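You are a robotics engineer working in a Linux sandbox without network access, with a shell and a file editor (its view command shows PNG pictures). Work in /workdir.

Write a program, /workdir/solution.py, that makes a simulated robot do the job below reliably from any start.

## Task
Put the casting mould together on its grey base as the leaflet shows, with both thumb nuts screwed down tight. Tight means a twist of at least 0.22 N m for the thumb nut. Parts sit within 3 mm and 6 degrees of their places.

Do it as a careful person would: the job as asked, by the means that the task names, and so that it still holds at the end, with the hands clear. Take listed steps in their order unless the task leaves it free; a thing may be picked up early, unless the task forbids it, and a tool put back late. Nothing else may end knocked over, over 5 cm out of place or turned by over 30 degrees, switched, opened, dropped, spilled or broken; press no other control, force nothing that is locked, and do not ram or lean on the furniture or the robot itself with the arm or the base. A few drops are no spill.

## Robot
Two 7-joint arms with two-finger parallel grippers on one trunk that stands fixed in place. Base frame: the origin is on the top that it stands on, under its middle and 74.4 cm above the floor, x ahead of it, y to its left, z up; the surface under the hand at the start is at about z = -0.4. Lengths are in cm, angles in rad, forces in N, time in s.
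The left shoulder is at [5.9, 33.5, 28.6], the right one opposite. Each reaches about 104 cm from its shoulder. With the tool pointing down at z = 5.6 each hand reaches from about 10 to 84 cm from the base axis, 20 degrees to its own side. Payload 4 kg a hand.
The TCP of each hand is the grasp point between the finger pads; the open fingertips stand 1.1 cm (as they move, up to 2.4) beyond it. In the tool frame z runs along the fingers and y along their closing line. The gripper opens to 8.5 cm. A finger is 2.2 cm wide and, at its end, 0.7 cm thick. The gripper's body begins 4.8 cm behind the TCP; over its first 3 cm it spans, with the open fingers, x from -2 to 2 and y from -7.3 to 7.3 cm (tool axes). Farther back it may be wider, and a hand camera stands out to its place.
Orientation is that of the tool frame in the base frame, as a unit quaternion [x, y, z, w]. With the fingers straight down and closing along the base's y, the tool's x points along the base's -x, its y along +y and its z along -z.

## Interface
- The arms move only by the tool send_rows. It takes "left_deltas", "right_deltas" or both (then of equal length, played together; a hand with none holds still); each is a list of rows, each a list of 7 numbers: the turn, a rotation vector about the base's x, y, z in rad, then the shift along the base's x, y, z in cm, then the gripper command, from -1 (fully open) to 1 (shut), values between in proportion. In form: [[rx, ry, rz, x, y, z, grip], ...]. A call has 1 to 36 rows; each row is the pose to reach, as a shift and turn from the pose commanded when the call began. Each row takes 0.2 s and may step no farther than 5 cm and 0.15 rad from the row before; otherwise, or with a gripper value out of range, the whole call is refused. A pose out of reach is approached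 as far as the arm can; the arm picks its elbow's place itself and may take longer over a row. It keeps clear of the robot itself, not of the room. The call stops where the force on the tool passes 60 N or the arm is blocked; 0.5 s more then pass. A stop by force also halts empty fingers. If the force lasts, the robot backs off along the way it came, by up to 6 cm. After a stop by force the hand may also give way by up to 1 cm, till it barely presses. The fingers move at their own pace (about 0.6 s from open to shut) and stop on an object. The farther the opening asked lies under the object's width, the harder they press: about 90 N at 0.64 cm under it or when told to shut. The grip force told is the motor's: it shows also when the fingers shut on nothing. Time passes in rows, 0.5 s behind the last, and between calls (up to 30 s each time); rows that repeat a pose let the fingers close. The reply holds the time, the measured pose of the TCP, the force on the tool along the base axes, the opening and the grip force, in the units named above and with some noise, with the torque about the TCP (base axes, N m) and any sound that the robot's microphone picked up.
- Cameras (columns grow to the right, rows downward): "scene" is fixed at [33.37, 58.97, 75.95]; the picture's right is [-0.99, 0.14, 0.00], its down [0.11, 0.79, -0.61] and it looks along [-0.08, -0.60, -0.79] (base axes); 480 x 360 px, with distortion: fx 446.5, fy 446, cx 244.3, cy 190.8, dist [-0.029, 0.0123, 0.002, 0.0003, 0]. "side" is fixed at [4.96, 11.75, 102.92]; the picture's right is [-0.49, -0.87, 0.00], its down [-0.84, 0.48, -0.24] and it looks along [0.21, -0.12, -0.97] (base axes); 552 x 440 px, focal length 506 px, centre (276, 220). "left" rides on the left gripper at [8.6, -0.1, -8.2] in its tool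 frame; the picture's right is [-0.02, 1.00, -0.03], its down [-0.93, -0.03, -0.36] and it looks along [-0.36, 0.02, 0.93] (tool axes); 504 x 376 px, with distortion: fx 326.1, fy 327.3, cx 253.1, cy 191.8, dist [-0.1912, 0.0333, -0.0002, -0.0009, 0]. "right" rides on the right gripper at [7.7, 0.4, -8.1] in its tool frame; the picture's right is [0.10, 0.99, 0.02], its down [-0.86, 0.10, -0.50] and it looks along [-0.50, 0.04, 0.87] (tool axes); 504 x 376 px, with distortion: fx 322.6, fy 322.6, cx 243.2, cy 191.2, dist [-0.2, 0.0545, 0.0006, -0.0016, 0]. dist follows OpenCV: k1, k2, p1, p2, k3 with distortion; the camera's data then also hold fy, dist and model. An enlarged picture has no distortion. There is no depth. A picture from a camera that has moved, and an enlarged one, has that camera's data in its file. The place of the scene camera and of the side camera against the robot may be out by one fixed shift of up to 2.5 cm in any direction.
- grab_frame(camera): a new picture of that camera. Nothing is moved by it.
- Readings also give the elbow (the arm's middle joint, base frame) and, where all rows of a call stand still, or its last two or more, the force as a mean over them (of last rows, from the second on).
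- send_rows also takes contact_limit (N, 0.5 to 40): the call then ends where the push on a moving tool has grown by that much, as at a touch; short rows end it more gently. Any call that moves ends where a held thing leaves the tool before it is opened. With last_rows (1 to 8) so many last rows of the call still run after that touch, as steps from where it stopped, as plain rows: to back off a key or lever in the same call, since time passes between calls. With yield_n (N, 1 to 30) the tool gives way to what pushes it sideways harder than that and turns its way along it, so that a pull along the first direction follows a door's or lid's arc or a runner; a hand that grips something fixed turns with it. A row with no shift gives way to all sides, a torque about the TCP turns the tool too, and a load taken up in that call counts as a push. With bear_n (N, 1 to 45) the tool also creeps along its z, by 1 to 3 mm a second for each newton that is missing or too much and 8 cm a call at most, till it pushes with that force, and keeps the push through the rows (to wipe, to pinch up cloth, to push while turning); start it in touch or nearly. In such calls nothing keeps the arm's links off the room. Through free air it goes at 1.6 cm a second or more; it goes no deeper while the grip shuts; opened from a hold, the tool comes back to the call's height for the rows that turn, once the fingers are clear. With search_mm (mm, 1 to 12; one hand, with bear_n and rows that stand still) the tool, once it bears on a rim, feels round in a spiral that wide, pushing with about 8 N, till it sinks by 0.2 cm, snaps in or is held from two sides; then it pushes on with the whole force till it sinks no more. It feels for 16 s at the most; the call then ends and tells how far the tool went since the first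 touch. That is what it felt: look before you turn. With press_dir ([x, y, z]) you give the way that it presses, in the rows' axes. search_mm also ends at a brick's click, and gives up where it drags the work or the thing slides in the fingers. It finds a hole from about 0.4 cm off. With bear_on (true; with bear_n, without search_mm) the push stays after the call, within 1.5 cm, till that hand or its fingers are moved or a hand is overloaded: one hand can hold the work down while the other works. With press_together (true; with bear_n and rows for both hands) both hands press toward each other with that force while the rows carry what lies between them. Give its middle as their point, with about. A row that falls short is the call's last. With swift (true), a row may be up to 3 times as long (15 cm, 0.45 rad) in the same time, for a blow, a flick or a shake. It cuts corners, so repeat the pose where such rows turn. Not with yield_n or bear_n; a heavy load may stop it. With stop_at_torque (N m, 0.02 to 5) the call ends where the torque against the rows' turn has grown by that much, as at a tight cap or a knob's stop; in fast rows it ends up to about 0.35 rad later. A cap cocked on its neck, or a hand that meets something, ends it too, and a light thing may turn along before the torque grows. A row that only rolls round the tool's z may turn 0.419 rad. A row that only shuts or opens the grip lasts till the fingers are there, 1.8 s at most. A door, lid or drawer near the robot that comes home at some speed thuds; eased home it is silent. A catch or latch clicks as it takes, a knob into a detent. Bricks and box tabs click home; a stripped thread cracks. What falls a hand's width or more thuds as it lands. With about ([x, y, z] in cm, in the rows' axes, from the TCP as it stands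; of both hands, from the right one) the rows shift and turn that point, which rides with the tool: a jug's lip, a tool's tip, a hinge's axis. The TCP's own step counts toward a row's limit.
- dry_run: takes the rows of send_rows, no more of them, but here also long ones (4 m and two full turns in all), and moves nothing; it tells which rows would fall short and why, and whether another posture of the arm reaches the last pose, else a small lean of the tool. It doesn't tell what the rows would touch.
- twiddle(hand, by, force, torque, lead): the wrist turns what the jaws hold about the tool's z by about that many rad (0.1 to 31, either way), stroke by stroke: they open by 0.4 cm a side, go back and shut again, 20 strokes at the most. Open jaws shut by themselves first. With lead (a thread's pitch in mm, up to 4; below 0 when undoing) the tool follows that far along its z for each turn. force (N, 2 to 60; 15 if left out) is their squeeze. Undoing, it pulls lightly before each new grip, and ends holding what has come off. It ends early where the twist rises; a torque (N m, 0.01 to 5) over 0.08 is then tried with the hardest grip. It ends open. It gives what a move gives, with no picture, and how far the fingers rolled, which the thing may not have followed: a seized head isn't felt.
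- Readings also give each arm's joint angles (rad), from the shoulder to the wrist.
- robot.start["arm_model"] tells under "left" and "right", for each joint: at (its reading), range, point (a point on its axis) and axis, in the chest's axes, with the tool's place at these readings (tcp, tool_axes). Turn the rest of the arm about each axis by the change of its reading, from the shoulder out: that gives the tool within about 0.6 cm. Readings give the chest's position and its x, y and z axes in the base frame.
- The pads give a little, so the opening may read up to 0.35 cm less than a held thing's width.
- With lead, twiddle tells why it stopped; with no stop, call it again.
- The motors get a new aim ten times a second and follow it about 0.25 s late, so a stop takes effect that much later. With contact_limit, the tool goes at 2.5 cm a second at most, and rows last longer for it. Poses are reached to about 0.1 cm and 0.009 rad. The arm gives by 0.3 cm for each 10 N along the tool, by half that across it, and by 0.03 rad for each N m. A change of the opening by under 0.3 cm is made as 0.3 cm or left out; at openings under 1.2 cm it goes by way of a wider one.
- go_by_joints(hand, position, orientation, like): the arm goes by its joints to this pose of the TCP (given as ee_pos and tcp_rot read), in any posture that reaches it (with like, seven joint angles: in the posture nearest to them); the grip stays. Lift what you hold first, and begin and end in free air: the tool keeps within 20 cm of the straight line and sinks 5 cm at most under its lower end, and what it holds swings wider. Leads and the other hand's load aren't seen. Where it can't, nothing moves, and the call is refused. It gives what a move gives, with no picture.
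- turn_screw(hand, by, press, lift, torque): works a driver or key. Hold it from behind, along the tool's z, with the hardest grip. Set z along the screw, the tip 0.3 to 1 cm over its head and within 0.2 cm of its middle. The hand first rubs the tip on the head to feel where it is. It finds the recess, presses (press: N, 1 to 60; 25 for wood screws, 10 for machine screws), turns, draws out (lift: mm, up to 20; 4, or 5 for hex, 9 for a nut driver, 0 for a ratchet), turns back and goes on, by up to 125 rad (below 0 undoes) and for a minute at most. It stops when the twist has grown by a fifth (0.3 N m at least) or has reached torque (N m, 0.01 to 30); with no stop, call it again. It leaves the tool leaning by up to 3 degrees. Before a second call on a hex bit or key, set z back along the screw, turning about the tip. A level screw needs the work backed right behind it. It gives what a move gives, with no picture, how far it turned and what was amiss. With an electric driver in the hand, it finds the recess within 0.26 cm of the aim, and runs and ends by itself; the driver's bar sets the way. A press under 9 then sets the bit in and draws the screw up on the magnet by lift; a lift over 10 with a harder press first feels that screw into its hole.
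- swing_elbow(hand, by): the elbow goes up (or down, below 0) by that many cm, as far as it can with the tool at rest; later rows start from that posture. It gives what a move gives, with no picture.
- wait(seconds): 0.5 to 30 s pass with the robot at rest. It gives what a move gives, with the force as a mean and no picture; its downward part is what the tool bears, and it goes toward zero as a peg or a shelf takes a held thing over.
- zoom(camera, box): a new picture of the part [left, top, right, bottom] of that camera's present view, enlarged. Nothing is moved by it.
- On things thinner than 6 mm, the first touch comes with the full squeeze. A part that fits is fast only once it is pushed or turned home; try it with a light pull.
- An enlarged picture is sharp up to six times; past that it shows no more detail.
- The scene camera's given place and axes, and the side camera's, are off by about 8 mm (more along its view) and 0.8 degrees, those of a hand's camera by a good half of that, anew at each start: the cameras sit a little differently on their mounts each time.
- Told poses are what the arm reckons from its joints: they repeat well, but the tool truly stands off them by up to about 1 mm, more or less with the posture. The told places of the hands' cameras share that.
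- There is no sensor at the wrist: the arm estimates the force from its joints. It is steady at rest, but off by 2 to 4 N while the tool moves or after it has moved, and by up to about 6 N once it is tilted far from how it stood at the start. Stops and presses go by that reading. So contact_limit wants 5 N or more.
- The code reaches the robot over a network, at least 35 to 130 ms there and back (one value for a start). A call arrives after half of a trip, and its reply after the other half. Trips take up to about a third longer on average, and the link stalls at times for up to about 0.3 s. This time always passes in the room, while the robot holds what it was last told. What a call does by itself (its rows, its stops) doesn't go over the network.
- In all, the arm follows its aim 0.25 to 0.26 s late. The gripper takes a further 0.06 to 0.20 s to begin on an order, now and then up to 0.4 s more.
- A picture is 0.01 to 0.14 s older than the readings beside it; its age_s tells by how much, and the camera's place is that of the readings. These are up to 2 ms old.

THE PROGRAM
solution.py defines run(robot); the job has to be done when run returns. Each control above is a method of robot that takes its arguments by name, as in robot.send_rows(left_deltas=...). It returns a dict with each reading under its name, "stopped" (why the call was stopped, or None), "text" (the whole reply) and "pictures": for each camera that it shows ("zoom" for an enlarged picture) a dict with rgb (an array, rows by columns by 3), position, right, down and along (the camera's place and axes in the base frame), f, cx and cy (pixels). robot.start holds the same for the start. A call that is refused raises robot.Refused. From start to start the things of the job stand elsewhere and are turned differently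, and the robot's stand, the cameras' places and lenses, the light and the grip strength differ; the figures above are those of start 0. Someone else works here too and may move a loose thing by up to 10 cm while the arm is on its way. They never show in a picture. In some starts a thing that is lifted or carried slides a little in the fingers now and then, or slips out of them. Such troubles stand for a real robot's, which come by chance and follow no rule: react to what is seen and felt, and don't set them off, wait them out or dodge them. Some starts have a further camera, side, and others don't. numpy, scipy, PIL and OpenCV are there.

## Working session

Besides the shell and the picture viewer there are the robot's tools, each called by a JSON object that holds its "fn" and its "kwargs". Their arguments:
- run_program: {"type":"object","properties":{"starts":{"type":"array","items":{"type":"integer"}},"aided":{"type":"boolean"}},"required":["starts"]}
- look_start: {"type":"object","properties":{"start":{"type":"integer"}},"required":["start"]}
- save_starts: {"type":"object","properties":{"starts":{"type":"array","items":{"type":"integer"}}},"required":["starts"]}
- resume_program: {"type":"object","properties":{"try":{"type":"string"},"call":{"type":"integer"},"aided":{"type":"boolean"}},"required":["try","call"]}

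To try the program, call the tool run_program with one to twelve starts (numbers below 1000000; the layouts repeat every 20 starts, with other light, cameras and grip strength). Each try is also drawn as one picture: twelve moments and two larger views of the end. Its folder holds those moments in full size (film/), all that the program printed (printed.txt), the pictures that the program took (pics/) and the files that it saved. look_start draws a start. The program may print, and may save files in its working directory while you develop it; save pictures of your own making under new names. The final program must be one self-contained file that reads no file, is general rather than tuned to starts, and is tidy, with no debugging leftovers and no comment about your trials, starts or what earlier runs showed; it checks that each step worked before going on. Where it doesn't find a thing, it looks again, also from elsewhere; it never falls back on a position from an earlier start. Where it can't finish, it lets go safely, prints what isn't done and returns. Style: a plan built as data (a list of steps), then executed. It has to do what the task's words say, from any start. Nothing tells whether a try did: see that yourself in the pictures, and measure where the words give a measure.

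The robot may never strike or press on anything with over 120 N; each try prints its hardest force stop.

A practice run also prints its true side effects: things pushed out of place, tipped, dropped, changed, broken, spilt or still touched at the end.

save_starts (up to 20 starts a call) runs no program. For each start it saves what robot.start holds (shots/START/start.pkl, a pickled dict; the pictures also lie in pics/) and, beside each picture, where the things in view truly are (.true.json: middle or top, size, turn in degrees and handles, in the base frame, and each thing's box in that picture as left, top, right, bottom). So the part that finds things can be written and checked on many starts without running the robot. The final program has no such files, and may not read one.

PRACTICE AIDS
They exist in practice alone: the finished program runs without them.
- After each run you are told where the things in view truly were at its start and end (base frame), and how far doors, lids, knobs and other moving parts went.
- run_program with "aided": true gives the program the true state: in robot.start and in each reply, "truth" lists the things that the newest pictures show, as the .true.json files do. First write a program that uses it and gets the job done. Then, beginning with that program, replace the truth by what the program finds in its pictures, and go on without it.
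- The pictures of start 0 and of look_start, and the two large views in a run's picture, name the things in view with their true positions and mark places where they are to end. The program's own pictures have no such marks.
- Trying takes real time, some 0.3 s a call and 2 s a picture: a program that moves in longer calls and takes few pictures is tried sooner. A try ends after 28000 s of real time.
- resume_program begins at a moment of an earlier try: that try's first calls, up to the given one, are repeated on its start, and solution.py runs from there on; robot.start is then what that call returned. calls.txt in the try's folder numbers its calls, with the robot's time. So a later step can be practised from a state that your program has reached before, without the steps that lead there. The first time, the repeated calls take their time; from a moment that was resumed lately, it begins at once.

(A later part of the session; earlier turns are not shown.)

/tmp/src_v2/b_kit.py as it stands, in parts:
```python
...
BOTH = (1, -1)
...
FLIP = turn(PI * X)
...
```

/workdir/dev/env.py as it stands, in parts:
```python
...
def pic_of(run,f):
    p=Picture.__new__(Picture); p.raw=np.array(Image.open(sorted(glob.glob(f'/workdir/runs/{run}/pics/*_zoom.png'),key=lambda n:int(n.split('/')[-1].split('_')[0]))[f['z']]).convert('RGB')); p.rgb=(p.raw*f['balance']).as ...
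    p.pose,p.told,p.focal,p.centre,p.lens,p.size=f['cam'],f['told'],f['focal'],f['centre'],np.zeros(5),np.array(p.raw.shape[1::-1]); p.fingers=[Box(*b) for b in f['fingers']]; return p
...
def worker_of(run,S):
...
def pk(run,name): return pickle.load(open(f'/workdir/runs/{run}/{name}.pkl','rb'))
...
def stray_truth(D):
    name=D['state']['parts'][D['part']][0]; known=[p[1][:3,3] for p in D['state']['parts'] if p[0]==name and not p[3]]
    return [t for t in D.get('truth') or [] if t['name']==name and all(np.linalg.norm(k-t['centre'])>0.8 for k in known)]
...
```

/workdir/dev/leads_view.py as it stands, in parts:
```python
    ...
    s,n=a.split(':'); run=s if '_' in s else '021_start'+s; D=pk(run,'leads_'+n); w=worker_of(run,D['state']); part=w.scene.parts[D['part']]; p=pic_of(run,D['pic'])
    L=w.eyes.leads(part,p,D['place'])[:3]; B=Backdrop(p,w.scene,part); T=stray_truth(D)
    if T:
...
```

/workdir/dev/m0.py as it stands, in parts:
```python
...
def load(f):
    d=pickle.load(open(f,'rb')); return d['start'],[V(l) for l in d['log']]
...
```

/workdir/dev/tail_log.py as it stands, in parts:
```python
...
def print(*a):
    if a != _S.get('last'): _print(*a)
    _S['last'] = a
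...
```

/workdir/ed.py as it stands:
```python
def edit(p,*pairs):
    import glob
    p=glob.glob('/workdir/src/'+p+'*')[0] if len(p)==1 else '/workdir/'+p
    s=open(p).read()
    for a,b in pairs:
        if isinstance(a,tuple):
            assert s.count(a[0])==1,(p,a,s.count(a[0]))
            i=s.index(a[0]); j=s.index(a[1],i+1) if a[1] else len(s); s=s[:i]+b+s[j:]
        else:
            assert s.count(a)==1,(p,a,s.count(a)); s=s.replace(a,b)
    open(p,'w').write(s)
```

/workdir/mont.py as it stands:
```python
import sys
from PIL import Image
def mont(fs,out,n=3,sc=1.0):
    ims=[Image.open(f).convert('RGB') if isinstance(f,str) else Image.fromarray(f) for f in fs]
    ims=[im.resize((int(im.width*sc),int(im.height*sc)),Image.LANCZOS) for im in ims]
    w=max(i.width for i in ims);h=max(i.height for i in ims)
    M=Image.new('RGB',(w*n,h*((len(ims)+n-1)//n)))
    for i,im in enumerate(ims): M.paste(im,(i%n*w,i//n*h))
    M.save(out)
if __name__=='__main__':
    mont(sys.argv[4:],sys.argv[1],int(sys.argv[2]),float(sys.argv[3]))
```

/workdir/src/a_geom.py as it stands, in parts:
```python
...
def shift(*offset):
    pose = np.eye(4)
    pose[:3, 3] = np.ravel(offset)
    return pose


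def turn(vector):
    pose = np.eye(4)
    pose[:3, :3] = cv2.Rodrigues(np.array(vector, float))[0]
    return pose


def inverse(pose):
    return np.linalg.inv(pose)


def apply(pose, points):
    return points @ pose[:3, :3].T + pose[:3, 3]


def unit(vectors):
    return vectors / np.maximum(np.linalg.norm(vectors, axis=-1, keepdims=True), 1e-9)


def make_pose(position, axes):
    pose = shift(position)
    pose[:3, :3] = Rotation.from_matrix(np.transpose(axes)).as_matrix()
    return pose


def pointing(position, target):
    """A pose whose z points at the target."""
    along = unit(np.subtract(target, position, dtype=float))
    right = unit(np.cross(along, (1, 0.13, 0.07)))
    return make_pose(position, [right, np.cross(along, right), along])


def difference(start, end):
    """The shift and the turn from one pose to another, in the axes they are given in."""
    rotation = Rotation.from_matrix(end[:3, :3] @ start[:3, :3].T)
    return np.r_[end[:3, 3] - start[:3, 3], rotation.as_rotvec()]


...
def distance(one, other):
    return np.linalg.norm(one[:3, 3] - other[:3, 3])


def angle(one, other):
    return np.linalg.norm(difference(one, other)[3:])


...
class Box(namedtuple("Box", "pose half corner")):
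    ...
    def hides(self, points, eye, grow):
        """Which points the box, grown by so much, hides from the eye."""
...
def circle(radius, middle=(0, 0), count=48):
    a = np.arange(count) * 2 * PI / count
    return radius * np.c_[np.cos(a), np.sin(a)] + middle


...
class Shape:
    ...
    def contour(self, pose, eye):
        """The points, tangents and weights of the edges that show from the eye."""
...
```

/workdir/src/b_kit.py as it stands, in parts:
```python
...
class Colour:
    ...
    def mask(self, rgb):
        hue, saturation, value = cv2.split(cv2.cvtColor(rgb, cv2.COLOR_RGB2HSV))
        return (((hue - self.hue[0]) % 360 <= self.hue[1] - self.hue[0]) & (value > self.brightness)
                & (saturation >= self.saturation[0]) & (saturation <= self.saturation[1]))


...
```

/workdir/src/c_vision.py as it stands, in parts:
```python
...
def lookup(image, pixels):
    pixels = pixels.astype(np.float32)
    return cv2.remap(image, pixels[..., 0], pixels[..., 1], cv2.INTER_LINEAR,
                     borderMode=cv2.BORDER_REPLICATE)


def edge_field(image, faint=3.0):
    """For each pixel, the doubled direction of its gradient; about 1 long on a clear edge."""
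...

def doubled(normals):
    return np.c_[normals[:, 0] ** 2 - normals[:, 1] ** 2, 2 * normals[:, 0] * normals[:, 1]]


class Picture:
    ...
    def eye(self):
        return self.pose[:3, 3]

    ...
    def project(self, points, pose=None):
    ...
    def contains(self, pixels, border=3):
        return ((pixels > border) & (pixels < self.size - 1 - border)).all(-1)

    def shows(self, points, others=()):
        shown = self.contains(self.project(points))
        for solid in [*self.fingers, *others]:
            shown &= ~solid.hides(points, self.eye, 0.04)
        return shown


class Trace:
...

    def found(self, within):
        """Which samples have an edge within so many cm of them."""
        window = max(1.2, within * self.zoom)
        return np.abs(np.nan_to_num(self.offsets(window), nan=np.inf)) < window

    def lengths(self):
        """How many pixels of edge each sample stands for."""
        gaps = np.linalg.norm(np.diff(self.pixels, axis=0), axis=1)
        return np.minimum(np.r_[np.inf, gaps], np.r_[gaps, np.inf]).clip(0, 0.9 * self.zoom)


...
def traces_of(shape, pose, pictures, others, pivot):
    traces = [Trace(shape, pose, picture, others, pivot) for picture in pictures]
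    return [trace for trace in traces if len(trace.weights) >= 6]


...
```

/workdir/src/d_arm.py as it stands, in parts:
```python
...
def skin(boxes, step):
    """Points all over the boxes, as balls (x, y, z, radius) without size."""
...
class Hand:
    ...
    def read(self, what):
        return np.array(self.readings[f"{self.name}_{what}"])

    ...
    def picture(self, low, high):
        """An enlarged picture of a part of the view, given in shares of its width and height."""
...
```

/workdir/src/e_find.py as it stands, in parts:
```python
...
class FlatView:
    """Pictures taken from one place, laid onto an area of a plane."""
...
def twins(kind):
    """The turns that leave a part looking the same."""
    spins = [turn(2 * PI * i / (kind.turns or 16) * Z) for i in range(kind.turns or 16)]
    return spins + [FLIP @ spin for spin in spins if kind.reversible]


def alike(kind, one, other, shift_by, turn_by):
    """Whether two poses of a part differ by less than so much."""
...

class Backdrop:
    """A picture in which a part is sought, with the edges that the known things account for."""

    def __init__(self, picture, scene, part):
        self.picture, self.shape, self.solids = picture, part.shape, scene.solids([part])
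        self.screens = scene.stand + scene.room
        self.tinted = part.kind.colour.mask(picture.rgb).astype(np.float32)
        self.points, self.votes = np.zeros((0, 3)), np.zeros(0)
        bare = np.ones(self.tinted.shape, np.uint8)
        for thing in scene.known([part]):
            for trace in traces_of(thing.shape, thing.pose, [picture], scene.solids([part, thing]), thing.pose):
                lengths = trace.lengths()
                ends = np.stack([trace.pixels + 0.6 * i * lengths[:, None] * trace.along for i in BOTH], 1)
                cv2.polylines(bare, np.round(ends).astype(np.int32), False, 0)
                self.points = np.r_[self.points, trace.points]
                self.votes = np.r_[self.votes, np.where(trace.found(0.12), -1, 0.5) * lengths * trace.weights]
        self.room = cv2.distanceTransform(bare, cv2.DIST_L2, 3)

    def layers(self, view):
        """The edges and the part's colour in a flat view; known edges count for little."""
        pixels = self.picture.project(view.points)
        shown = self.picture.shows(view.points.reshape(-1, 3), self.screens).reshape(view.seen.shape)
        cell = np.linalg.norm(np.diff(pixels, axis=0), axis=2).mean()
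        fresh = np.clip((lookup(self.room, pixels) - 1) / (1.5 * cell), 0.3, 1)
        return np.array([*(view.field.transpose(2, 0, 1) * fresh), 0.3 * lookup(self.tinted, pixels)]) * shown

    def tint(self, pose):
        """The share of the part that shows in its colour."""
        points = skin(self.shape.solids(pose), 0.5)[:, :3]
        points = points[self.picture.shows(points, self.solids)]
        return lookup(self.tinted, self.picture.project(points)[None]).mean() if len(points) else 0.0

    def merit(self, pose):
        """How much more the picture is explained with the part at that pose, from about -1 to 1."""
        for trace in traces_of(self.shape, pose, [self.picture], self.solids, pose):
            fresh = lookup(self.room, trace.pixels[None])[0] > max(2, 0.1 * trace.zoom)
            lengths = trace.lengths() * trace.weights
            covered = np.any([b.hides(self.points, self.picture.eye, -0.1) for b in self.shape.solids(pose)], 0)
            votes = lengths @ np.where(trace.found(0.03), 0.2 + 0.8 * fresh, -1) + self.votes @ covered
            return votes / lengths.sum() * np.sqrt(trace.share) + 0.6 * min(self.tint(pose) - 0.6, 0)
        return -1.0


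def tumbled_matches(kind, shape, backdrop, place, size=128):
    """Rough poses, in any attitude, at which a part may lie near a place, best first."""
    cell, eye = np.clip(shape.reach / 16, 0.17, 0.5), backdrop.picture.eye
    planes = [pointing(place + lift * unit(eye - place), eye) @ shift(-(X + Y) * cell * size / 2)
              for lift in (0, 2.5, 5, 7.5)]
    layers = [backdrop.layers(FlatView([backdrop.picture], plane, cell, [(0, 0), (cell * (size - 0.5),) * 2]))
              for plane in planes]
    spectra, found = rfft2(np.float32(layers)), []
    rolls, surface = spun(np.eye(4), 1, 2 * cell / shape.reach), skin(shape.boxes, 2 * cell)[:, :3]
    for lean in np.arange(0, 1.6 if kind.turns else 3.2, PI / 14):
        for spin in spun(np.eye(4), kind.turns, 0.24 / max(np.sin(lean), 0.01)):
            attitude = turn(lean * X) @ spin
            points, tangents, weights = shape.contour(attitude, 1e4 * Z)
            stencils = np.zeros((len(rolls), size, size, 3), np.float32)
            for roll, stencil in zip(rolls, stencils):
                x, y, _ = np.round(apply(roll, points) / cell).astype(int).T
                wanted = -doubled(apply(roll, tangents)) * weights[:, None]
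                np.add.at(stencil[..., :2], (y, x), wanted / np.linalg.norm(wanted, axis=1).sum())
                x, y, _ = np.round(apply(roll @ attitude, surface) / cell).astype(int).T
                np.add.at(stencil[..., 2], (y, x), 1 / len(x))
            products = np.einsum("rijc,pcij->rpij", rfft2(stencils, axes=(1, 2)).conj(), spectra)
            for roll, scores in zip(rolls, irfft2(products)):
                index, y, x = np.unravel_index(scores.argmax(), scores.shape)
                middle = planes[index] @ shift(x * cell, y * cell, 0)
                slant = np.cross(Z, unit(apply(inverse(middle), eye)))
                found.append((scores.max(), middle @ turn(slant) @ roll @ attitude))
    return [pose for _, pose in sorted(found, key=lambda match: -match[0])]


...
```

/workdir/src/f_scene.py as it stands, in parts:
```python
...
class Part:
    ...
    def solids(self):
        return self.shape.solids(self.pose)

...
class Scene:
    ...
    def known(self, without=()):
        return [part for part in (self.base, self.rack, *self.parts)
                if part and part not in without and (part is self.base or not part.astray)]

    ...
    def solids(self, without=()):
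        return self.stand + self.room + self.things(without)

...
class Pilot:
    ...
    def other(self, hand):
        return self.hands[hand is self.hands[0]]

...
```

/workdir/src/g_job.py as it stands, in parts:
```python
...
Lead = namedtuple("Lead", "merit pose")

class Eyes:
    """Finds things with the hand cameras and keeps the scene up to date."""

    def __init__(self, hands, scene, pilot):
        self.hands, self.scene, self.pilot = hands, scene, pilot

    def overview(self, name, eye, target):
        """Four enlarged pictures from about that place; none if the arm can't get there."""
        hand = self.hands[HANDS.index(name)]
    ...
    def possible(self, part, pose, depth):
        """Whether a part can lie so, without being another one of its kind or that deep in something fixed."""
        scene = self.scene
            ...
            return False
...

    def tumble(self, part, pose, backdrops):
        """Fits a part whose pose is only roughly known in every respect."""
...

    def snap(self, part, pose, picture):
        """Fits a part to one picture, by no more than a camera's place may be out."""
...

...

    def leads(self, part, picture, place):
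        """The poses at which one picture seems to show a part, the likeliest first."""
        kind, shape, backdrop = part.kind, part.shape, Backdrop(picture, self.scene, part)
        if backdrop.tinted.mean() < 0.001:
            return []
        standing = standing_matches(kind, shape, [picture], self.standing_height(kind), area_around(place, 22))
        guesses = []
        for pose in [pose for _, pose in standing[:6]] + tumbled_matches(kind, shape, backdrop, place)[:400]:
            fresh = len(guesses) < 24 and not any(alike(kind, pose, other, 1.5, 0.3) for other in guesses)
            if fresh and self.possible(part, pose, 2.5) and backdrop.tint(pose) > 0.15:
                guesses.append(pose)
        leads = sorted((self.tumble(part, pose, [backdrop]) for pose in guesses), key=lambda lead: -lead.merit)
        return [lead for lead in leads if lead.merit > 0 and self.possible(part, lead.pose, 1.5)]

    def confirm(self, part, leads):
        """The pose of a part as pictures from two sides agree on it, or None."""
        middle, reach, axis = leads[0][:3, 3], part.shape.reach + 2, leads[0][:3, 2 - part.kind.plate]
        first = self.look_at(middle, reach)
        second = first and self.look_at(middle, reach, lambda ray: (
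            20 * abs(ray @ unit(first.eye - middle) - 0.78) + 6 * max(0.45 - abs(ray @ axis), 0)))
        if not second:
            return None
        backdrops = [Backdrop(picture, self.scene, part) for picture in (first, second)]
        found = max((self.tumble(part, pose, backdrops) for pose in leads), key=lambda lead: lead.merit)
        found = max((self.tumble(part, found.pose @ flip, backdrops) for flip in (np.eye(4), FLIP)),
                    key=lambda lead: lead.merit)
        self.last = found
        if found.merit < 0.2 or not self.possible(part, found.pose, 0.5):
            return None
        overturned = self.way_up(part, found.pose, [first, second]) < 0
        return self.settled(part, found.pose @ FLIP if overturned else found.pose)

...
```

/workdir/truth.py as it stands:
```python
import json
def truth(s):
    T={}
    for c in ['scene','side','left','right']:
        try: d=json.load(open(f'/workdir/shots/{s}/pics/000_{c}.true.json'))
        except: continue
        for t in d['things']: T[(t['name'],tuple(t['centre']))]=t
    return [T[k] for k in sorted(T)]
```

View /workdir/v/a.png

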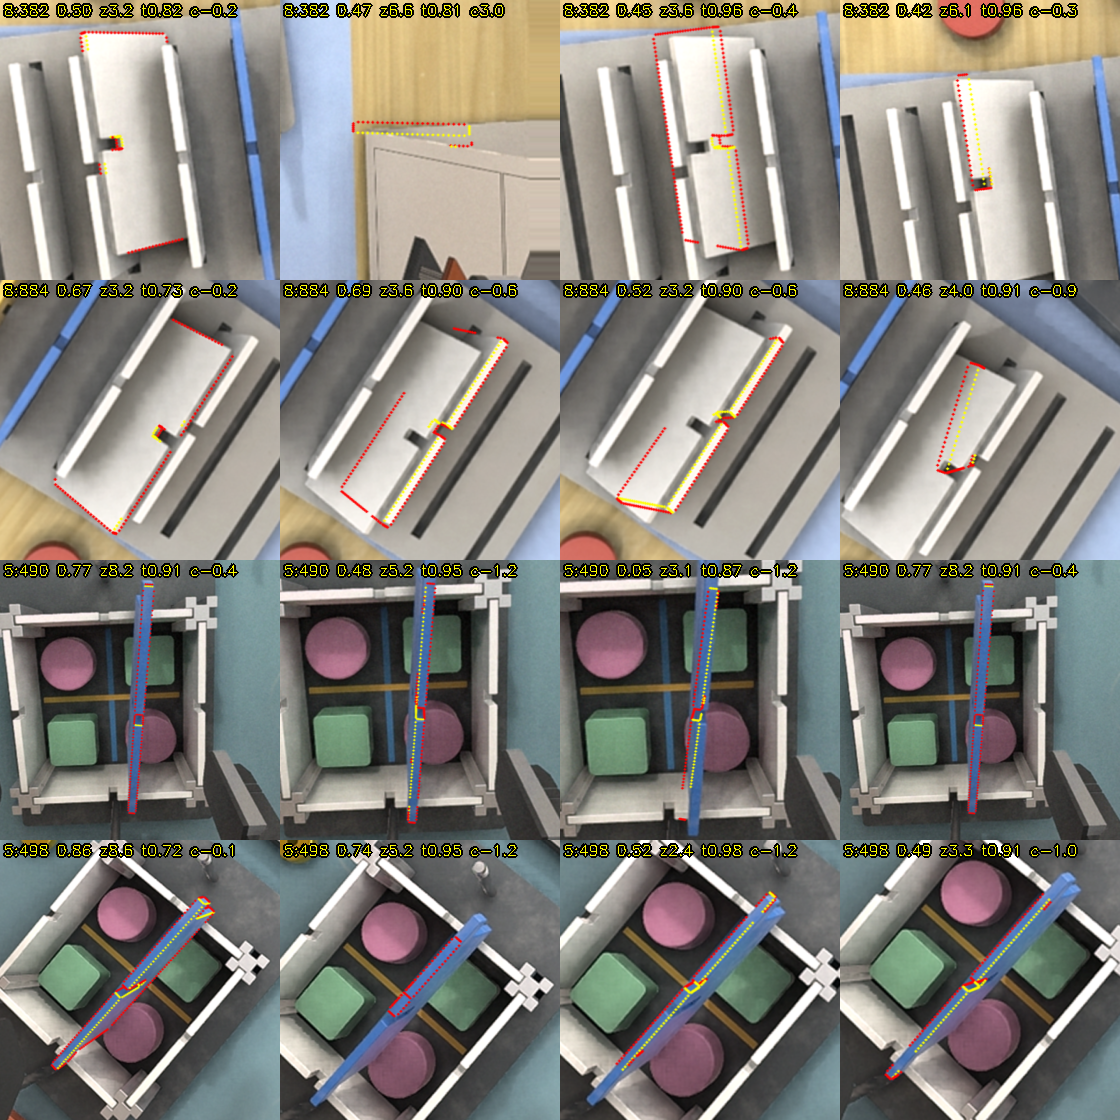

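```bash
cd /workdir && cat > dev/rank.py <<'EOF'
exec(open('/workdir/dev/env.py').read())
TP=pickle.load(open('/tmp/tp.pkl','rb')) if os.path.exists('/tmp/tp.pkl') else {}
for a in sys.argv[1:]:
    s,n=a.split(':'); run=s if '_' in s else '021_start'+s; D=pk(run,'leads_'+n); w=worker_of(run,D['state']); part=w.scene.parts[D['part']]; p=pic_of(run,D['pic'])
    B=Backdrop(p,w.scene,part); t=stray_truth(D)[0]; key=(run,tuple(t['centre']))
    if key not in TP:
        H=[shift(t['centre'])@turn(np.radians(t['yaw'])*Z)@turn(np.radians(t['tilt'])*np.r_[a,0]) for a in circle(1,count=8)]
        TP[key]=max((w.eyes.tumble(part,h,[B]) for h in H),key=lambda l:l.merit-distance(l.pose,H[0])*.1).pose; pickle.dump(TP,open('/tmp/tp.pkl','wb'))
    T=TP[key]; t0=time.time(); M=tumbled_matches(part.kind,part.shape,B,D['place']); t0=time.time()-t0; out=[]
    for i,P in enumerate(M):
        d=P[:3,3]-T[:3,3]; r=unit(P[:3,3]-p.eye)
        if np.linalg.norm(d-(d@r)*r)<1.0:
            an=min(angle(P@tw@f,T) for tw in twins(part.kind) for f in (np.eye(4),FLIP))
            if an<.4: out.append('%d(a%.2f d%.1f m%.2f)'%(i,an,d@r,w.eyes.tumble(part,P,[B]).merit))
            if len(out)>3: break
    print(a,'true %.2f'%B.merit(w.eyes.snap(part,T,p).pose),len(M),'%.1fs'%t0,*out)
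EOF
python3 dev/rank.py 8:884 8:382 8:393 8:408 8:675 8:741 5:498 5:490 5:505 5:455
```

```text
8:884 true 0.67 3519 3.6s
8:382 true 0.71 3519 3.5s 921(a0.34 d3.5 m0.07)
8:393 true 0.20 3519 3.6s
8:408 true 0.17 3519 3.4s
8:675 true 0.51 3519 3.5s
8:741 true 0.04 3519 3.4s 134(a0.39 d2.0 m0.32)
5:498 true 0.86 3519 3.5s 42(a0.22 d7.9 m0.32) 61(a0.10 d7.9 m0.62) 65(a0.32 d7.9 m0.59) 118(a0.33 d8.2 m0.49)
5:490 true 0.70 3519 3.6s 6(a0.11 d8.1 m-1.00) 12(a0.32 d8.1 m0.05) 13(a0.39 d8.2 m0.32) 17(a0.18 d8.1 m0.17)
5:505 true 0.75 3519 3.5s 37(a0.19 d6.0 m0.60) 112(a0.24 d8.2 m0.43) 416(a0.32 d8.1 m-0.17) 490(a0.37 d8.1 m0.07)
5:455 true 0.38 3519 3.5s 28(a0.11 d2.4 m0.36) 32(a0.40 d2.4 m0.41) 64(a0.13 d2.4 m0.38)
```

```bash
cd /workdir && cat > dev/t.py <<'EOF'
exec(open('/workdir/dev/env.py').read())
rows=[]
for a in sys.argv[1:]:
    s,n=a.split(':'); run='021_start'+s; D=pk(run,'leads_'+n); w=worker_of(run,D['state']); part=w.scene.parts[D['part']]; p=pic_of(run,D['pic'])
    B=Backdrop(p,w.scene,part); size=128; cell=np.clip(part.shape.reach/16,.17,.5); place=D['place']
    V=FlatView([p],pointing(place+2.5*unit(p.eye-place),p.eye)@shift(-(X+Y)*cell*size/2),cell,[(0,0),(cell*(size-.5),)*2]); L=B.layers(V)
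    hsv=np.dstack([(np.degrees(np.arctan2(L[1],L[0]))%360),np.ones((size,size)),np.hypot(L[0],L[1])*300]).astype(np.float32)
    ims=[V.rgb,cv2.cvtColor(hsv,cv2.COLOR_HSV2RGB),np.dstack([L[2]*800]*3)]
    rows.append(np.hstack([cv2.resize(i.clip(0,255).astype(np.uint8),None,fx=3,fy=3,interpolation=cv2.INTER_NEAREST) for i in ims]))
Image.fromarray(np.vstack(rows)).save('v/a.png')
EOF
python3 dev/t.py 8:884 8:393
```

```text
(no output)
```

View /workdir/v/a.png

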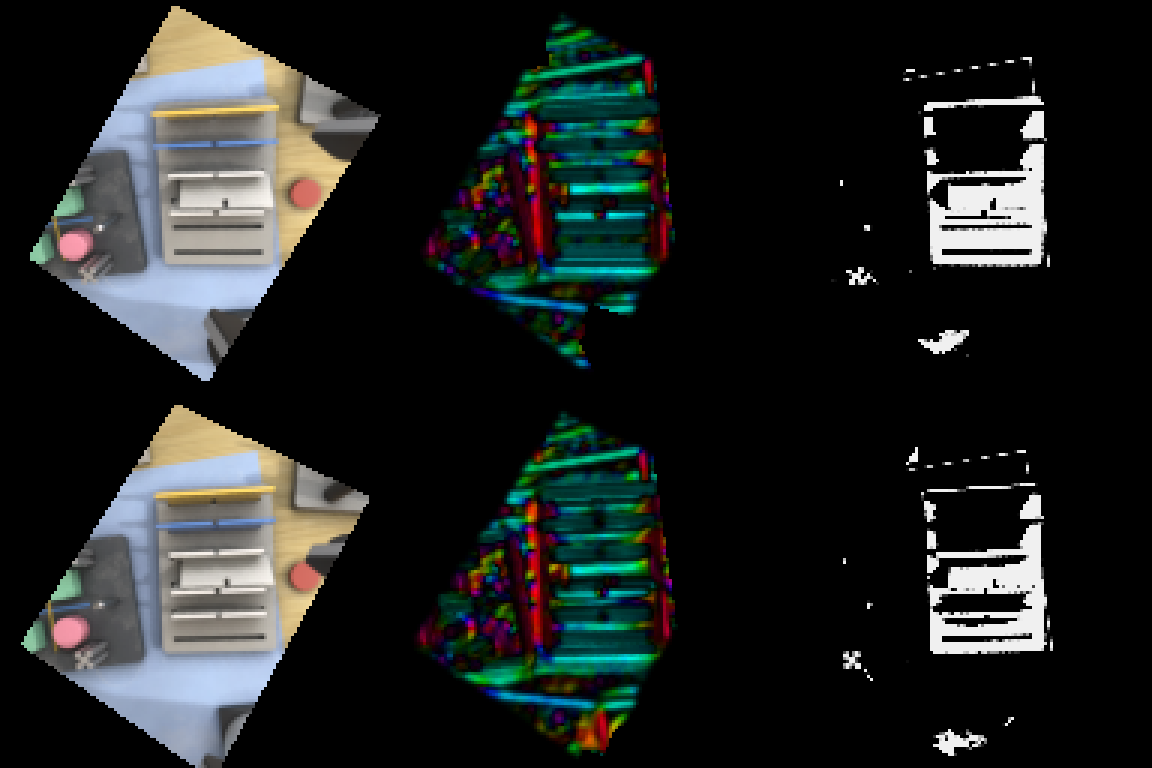

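```bash
cd /workdir && cat > /tmp/e.py <<'EOF'
from ed import edit
edit('c',
(('    def found(self, within):','    def lengths('),''),
('''def doubled(normals):''','''def spread(field, by):
    """Widens the thin lines of an edge field by so many pixels."""
    field = 2.5 * by * (cv2.GaussianBlur(field, (0, 0), by) - 0.5 * cv2.GaussianBlur(field, (0, 0), 4 * by))
    return field / np.maximum(np.linalg.norm(field, axis=2, keepdims=True), 1)


def doubled(normals):'''),
)
edit('e',
(('class Backdrop:','    rolls, surface = spun'),'''class Backdrop:
    """A picture of a place where a part is sought; the edges of known things count for little in it."""

    def __init__(self, picture, place, scene, part):
        self.picture, self.place, self.shape, self.solids = picture, place, part.shape, scene.solids([part])
        self.cell = np.clip(part.shape.reach / 22, 0.17, 0.42)
        zoom = picture.focal[0] / np.linalg.norm(picture.eye - place)
        soft = cv2.GaussianBlur(picture.rgb, (0, 0), 0.8)
        lines = unit(edge_field(soft)) * (cv2.Canny(cv2.convertScaleAbs(soft, alpha=0.8), 12, 24, L2gradient=True) > 0)[..., None]
        self.edges = spread(lines, 1.2)
        self.tinted = part.kind.colour.mask(picture.rgb).astype(np.float32)

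        bare, near = np.ones(self.tinted.shape, np.uint8), spread(lines, 1 + 0.08 * zoom)
        self.points, self.votes = np.zeros((0, 3)), np.zeros(0)  # known edges, and whether they are missing
        for thing in scene.known([part]):
            for trace in traces_of(thing.shape, thing.pose, [picture], scene.solids([part, thing]), thing.pose):
                lengths = trace.lengths()
                ends = np.stack([trace.pixels + 0.6 * i * lengths[:, None] * trace.along for i in BOTH], 1)
                cv2.polylines(bare, np.round(ends).astype(np.int32), False, 0)
                self.points = np.r_[self.points, trace.points]
                self.votes = np.r_[self.votes, np.where(trace.on(near) > 0.3, -1, 0.3) * lengths * trace.weights]
        self.fresh = np.clip(cv2.distanceTransform(bare, cv2.DIST_L2, 3) - 1 - 0.1 * float(zoom), 0.25, 1)
        self.field = spread(lines * self.fresh[..., None], self.cell * zoom)
        self.screens = scene.stand + scene.room

    def layers(self, plane, size):
        """The fresh edges and the part's colour, laid onto a plane."""
        points = apply(plane, self.cell * np.indices((1, size, size))[::-1].reshape(3, -1).T)
        pixels = self.picture.project(points).reshape(size, size, 2)
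        layers = np.dstack([lookup(self.field, pixels), 0.3 * lookup(self.tinted, pixels)])
        return layers.transpose(2, 0, 1) * self.picture.shows(points, self.screens).reshape(size, size)

    def glance(self, pose, shifts):
        """A quick score for the part at that pose, shifted by each of the shifts."""
        points, tangents, weights = self.shape.contour(pose, self.picture.eye)
        along = unit(self.picture.project(points + 0.01 * tangents) - self.picture.project(points))
        pixels = self.picture.project(points + shifts[:, None])
        matches = -(lookup(self.field, pixels) * doubled(along)).sum(2) * self.picture.contains(pixels)
        return matches @ weights / weights.sum()

    def tint(self, pose):
        """The share of the part that shows in its colour."""
        points = skin(self.shape.solids(pose), 0.5)[:, :3]
        points = points[self.picture.shows(points, self.solids)]
        return lookup(self.tinted, self.picture.project(points)[None]).mean() if len(points) else 0.0

    def merit(self, pose):
        """How much more of the picture is explained with the part at that pose, from about -1 to 1."""
        for trace in traces_of(self.shape, pose, [self.picture], self.solids, pose):
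            lengths, fresh = trace.lengths() * trace.weights, lookup(self.fresh, trace.pixels[None])[0]
            covered = np.any([b.hides(self.points, self.picture.eye, -0.1) for b in self.shape.solids(pose)], 0)
            votes = lengths @ np.where(trace.on(self.edges) > 0.3, fresh, -0.7) + self.votes @ covered
            return votes / lengths.sum() * np.sqrt(trace.share) + 0.6 * min(self.tint(pose) - 0.6, 0)
        return -0.2


def tumbled_matches(kind, backdrop, size=128):
    """Rough poses, in any attitude, at which a part may lie, best first."""
    shape, cell, place, eye = backdrop.shape, backdrop.cell, backdrop.place, backdrop.picture.eye
    planes = [pointing(place + lift * unit(eye - place), eye) @ shift(-(X + Y) * cell * size / 2)
              for lift in (-3, 0, 3, 6)]
    spectra, found = rfft2(np.float32([backdrop.layers(plane, size) for plane in planes])), []
'''),
)
edit('c',('''    def lengths(self):''','''    def on(self, field):
        """How well each sample lies on an edge of an edge field."""
        return (lookup(field, self.pixels[None])[0] * doubled(self.normals)).sum(1)

    def lengths(self):'''))
edit('g',
(('    def leads(self','    def confirm('),'''    def leads(self, part, backdrops, guesses):
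        """The poses, the guesses among them, at which the pictures seem to show a part; the likeliest first."""
        rough, guesses = [], list(guesses)
        for backdrop in backdrops:
            for pose in tumbled_matches(part.kind, backdrop)[:600]:
                shifts = np.outer(np.arange(-6, 6.1, 0.3), unit(backdrop.picture.eye - pose[:3, 3]))
                scores = sum(other.glance(pose, shifts) for other in backdrops)
                rough.append(Lead(scores.max(), shift(shifts[scores.argmax()]) @ pose))
        for _, pose in best_first(rough)[:500]:
            fresh = len(guesses) < 24 and not any(alike(part.kind, pose, other, 1.2, 0.3) for other in guesses)
            if fresh and self.possible(part, pose, 2) and max(b.tint(pose) for b in backdrops) > 0.15:
                guesses.append(pose)
        leads = (self.tumble(part, pose, backdrops) for pose in guesses)
        return best_first(lead for lead in leads if self.possible(part, lead.pose, 1.5 / len(backdrops)))

'''),
('''class Eyes:''','''def best_first(leads):
    return sorted(leads, key=lambda lead: -lead.merit)


class Eyes:'''),
)
EOF
PYTHONPATH=. python3 /tmp/e.py; cat > dev/t.py <<'EOF'
exec(open('/workdir/dev/env.py').read())
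rows=[]
for a in sys.argv[1:]:
    s,n=a.split(':'); run='021_start'+s; D=pk(run,'leads_'+n); w=worker_of(run,D['state']); part=w.scene.parts[D['part']]; p=pic_of(run,D['pic'])
    B=Backdrop(p,D['place'],w.scene,part)
    def col(L): return cv2.cvtColor(np.dstack([(np.degrees(np.arctan2(L[...,1],L[...,0]))%360),np.ones(L.shape[:2]),np.hypot(L[...,0],L[...,1])*255]).astype(np.float32),cv2.COLOR_HSV2RGB)
    rows.append(np.hstack([cv2.resize(i.clip(0,255).astype(np.uint8),(380,284),interpolation=cv2.INTER_AREA) for i in (p.rgb,col(B.edges),col(B.field))]))
Image.fromarray(np.vstack(rows)).save('v/a.png')
EOF
python3 dev/t.py 8:884 8:393 5:364
```

```text
(no output)
```

View /workdir/v/a.png

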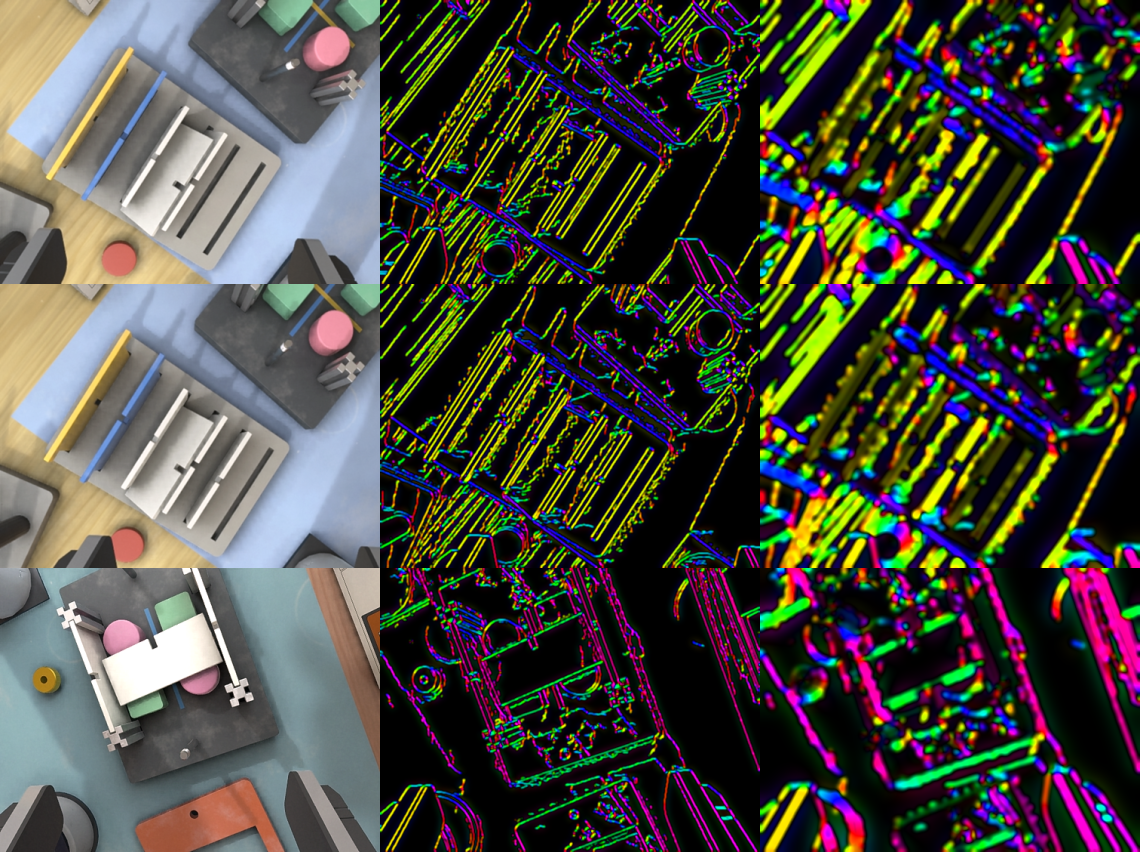

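```bash
cd /workdir && cat > /tmp/e.py <<'EOF'
from ed import edit
edit('c',
('''def spread(field, by):''','''def sharp_lines(image):
    """The edge field thinned to lines, without soft shadows and faint grain."""
    fine, coarse = (cv2.GaussianBlur(image, (0, 0), softness) for softness in (0.8, 2.5))
    slopes = [np.sqrt(sum(cv2.Sobel(blurred, cv2.CV_32F, i, 1 - i, scale=1 / 8) ** 2 for i in (0, 1)).sum(2))
              for blurred in (fine, coarse)]
    crests = cv2.Canny(cv2.convertScaleAbs(fine, alpha=0.8), 12, 24, L2gradient=True) > 0
    return unit(edge_field(fine)) * (crests * np.clip((slopes[0] - 1.2 * slopes[1] - 2) / 3, 0, 1))[..., None]


def spread(field, by):'''))
edit('e',(('        soft = cv2.GaussianBlur(picture.rgb','        self.edges = spread'),'''        lines = sharp_lines(picture.rgb)
'''))
EOF
PYTHONPATH=. python3 /tmp/e.py; python3 dev/t.py 8:382 5:364 8:261
```

```text
(no output)
```

View /workdir/v/a.png

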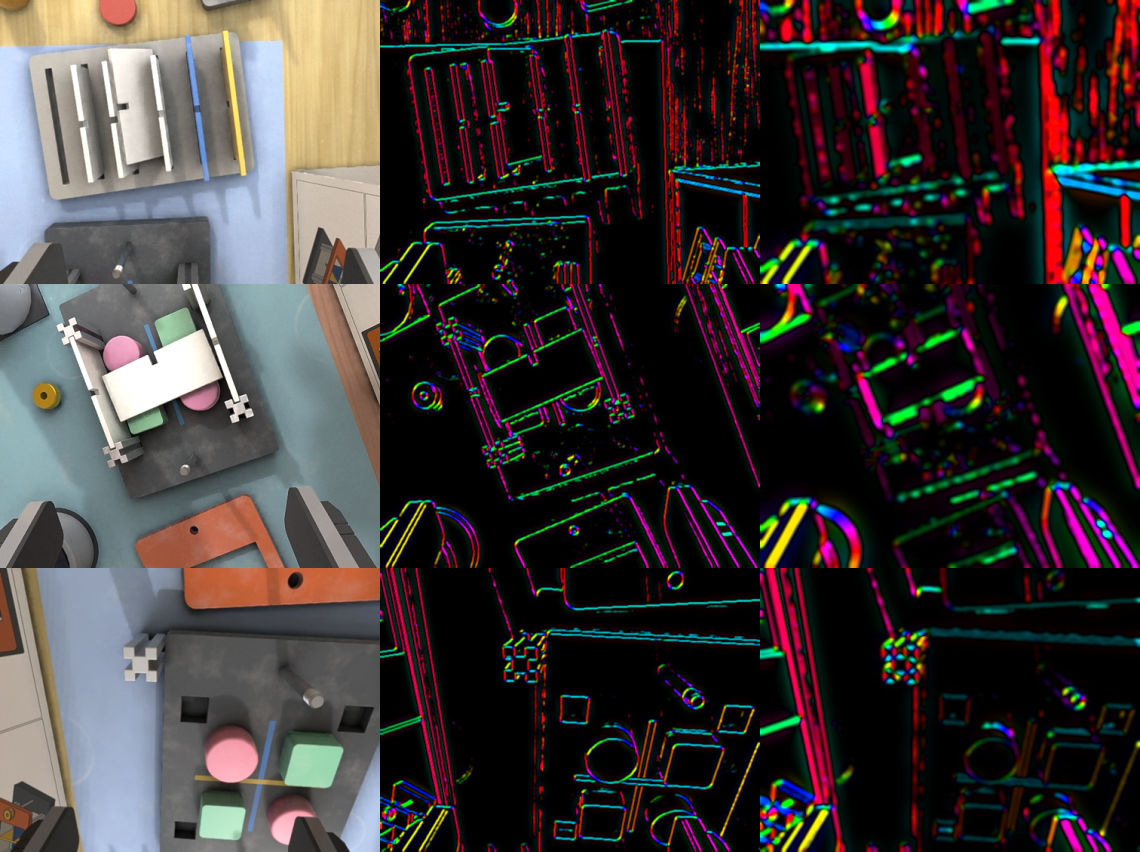

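```bash
cd /workdir && sed -i "s/L=w.eyes.leads(part,p,D\['place'\])/L=w.eyes.leads(part,[Backdrop(p,D['place']+2*Z,w.scene,part)],[])/" dev/leads_test.py dev/leads_view.py && sed -i "s/Backdrop(p,w.scene,part)/Backdrop(p,D['place']+2*Z,w.scene,part)/" dev/leads_view.py dev/rank.py && (python3 dev/leads_test.py pos 0 > /tmp/o0 2>&1 & python3 dev/leads_test.py pos 1 > /tmp/o1 2>&1; wait); cat /tmp/o0 /tmp/o1 | sort
```

```text
10:122 rcore 4s 0.98*4 0.98*3 0.97*2 0.92*3 0.59*13
11:154 rcore 5s 1.00*2 -0.20*29 -0.23 -0.28 -0.35
11:240 cpost 7s -0.10*24 -0.15*27 -0.27 -0.37*8 -0.37
11:354 mwall 8s 0.13 -0.01 -0.03 -0.08 -0.21
11:70 score 5s 1.00*7 1.00*2 1.00*9 1.00*9 0.90*56
11:74 score 6s 1.00*3 1.00*4 1.00*4 1.00*9 0.90*56
11:84 score 7s 0.35 0.07*80 0.05*42 0.04 -0.06
5:186 cpost 7s 0.64*0 0.63*5 0.58*2 0.56*21 0.52*3
5:364 mwall 9s 0.55*45 0.52*62 0.44 0.41 0.35
5:455 bdivi 11s 
5:472 bdivi 13s -0.63 -0.67 -0.77 -0.78 -0.79
5:490 bdivi 14s -0.90 -0.92 -0.95 -0.96 -0.99
5:498 bdivi 10s 0.40 0.35 0.34 0.20 0.16
5:505 bdivi 10s 0.28 0.23 0.20 0.20*4 -0.32
5:595 pcoll 12s -0.19 -0.22 -0.30 -0.39 -0.40
5:87 score 6s 0.53 0.49 0.12 -0.20*58 -0.21*64
7:109 score 5s 0.84*60 0.73*62 0.63*61 0.57*87 0.52*47
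7:114 score 5s 0.68*48 0.67*86 0.62*2 0.59*13 0.55*75
7:183 rcore 4s 0.89*1 0.89*5 0.73*7 0.66*12 0.65*34
8:174 rcore 5s -0.30 -0.40*26 -0.49 -0.51*43 -0.52*36
8:261 cpost 7s 0.28 -0.12 -0.13 -0.17 -0.18
8:382 mwall 8s 0.36 0.31 0.28 0.27 0.14
8:393 mwall 8s -0.26 -0.27*43 -0.28 -0.34 -0.35
8:408 mwall 9s 0.19 0.10 0.06 0.01 -0.02
8:675 mwall 9s -0.13 -0.22 -0.45 -0.47 -0.52
8:741 mwall 9s 0.40*1 0.40*0 0.30*42 0.27*39 0.23*42
8:884 mwall 9s -0.41 -0.42 -0.46 -0.48 -0.52
9:157 rcore 5s 0.55*23 0.45*27 0.40*38 0.34*21 0.33*61
9:226 cpost 6s 0.81*0 0.74*21 0.73*21 0.69*10 0.68*22
9:349 mwall 9s 1.00*1 1.00*0 0.93*6 0.85*20 0.85*8
9:81 score 6s -0.16 -0.19*63 -0.23 -0.25*55 -0.27
```

```bash
cd /workdir && sed -i "s/tumbled_matches(part.kind,part.shape,B,D\['place'\])/tumbled_matches(part.kind,B)/; s/len(M),'%.1fs'%t0,\*out/'gl %.2f'%B.glance(T,np.zeros((1,3)))[0],'top',M[0][:3,3].round(0),'gl %.2f'%B.glance(M[0],np.zeros((1,3)))[0],*out/" dev/rank.py && python3 dev/rank.py 5:595 9:81 8:174 5:364 5:472 11:240 8:382
```

```text
5:595 true 0.88 gl 0.75 top [42. -3.  9.] gl 0.06
9:81 true 0.92 gl 0.90 top [46. 20.  5.] gl 0.44 214(a0.36 d1.2 m0.07) 504(a0.30 d1.2 m0.08) 634(a0.30 d1.2 m0.66) 671(a0.28 d1.2 m0.31)
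8:174 true 0.92 gl 0.85 top [41. -4. -2.] gl -0.07 62(a0.35 d4.1 m0.52) 91(a0.33 d4.1 m0.52) 218(a0.35 d4.1 m0.54) 348(a0.36 d3.8 m-0.02)
5:364 true 1.12 gl 0.71 top [40. 11.  6.] gl -0.24 3658(a0.29 d4.8 m-0.20) 3707(a0.38 d4.8 m-0.20) 3711(a0.39 d1.8 m0.32) 3962(a0.37 d4.8 m-0.20)
5:472 true 0.92 gl 0.72 top [42. 44. -1.] gl -0.35
11:240 true 0.73 gl 0.51 top [32. -4.  4.] gl -0.17 0(a0.27 d-1.9 m0.68) 1(a0.26 d-1.9 m0.69) 2(a0.27 d-1.9 m0.69) 4(a0.26 d-1.9 m0.62)
8:382 true 0.57 gl 0.42 top [49. 22.  6.] gl -0.32
```

```bash
cd /workdir && cat > /tmp/e.py <<'EOF'
from ed import edit
edit('e',
('''    planes = [pointing(place + lift * unit(eye - place), eye) @ shift(-(X + Y) * cell * size / 2)
              for lift in (-3, 0, 3, 6)]
''','''    planes = [swung(backdrop.picture.pose, place) @ shift(depth * Z - (X + Y) * cell * size / 2)
              for depth in (3, 0, -3, -6)]
'''),
('''shape, cell, place, eye = backdrop.shape, backdrop.cell, backdrop.place, backdrop.picture.eye''','''shape, cell, place = backdrop.shape, backdrop.cell, backdrop.place'''),
('''shape.contour(attitude, 1e4 * Z)''','''shape.contour(attitude, -1e4 * Z)'''),
(('''                middle = planes[index] @''','''    return [pose for _, pose in sorted(found'''),'''                middle = apply(planes[index], cell * np.array([x, y, 0]))
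                found.append((scores.max(), swung(backdrop.picture.pose, middle) @ roll @ attitude))
'''))
edit('a',('''def difference(start, end):''','''def swung(pose, target):
    """The pose turned the shortest way till its z points at the target, and taken there."""
    way = unit(apply(inverse(pose), target))
    return make_pose(target, (pose @ turn(np.arccos(way[2]) * unit(np.cross(Z, way))))[:3, :3].T)


def difference(start, end):'''))
EOF
PYTHONPATH=. python3 /tmp/e.py; (python3 dev/leads_test.py pos 0 > /tmp/o0 2>&1 & python3 dev/leads_test.py pos 1 > /tmp/o1 2>&1; wait); cat /tmp/o0 /tmp/o1 | sort
```

```text
10:122 rcore 6s 0.99*3 0.98*3 0.98*3 0.98*3 0.93*5
11:154 rcore 6s 1.00*0 1.00*0 1.00*0 1.00*1 0.52*3
11:240 cpost 9s 0.73*0 0.73*0 0.73*0 0.69*17 0.68*16
11:354 mwall 11s 0.38 0.32 0.32 0.29 0.24
11:70 score 8s 0.61*10 0.61*54 0.61*54 0.61*61 0.61*56
11:74 score 8s 0.61*2 0.61*56 0.61*54 0.61*54 0.61*56
11:84 score 8s 0.60*45 0.59*1 0.55*64 0.55*63 0.53*66
5:186 cpost 10s 0.64*1 0.64*1 0.64*0 0.64*1 0.61*11
5:364 mwall 13s 1.13*0 1.01*15 1.00*9 0.98*12 0.96*10
5:455 bdivi 10s 
5:472 bdivi 12s 0.81 -0.14 -0.20 -0.28*14 -0.37
5:490 bdivi 9s 0.24 -0.49
5:498 bdivi 13s 0.40 0.36*7 0.35 -0.55 -0.56
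5:505 bdivi 10s 0.24 0.22*48 0.15 -0.87 -0.90
5:595 pcoll 11s 0.88*0 0.88*0 0.88*0 0.88*0 0.87*0
5:87 score 8s 0.57*5 0.57*62 0.56*45 0.54*86 0.19*53
7:109 score 6s 0.96*4 0.96*0 0.96*3 0.96*3 0.95*3
7:114 score 7s 0.77*6 0.75*19 0.72*2 0.70*8 0.68*1
7:183 rcore 5s 0.91*6 0.91*1 0.90*1 0.62*23 0.61*11
8:174 rcore 6s 0.92*0 0.92*0 0.88*11 0.88*11 0.65*5
8:261 cpost 9s 0.70*14 0.62 0.49 0.38 0.37*5
8:382 mwall 11s 0.62 0.59 0.58 0.52 0.45
8:393 mwall 11s 0.65 0.15 0.11 -0.05*10 -0.06*3
8:408 mwall 11s 0.54*7 0.31 0.14 0.13 0.10
8:675 mwall 11s 0.71 0.43*29 0.41*2 0.37 0.32
8:741 mwall 11s 0.74 0.40*1 0.35*4 0.34*8 0.31
8:884 mwall 11s 0.50*3 0.47*2 0.38 0.34 0.28*38
9:157 rcore 5s 0.83*2 0.81*2 0.59*7 0.58*5 0.56*1
9:226 cpost 8s 0.87*0 0.69*22 0.67*18 0.64*18 0.60*18
9:349 mwall 11s 1.00*1 1.00*1 0.93*15 0.91*16 0.84*1
9:81 score 7s 0.95*5 0.92*5 0.92*5 0.78*4 0.48*7
```

```bash
cd /workdir && python3 dev/leads_view.py 8:382 8:675 11:70 11:354 >/dev/null
```

```text
(no output)
```

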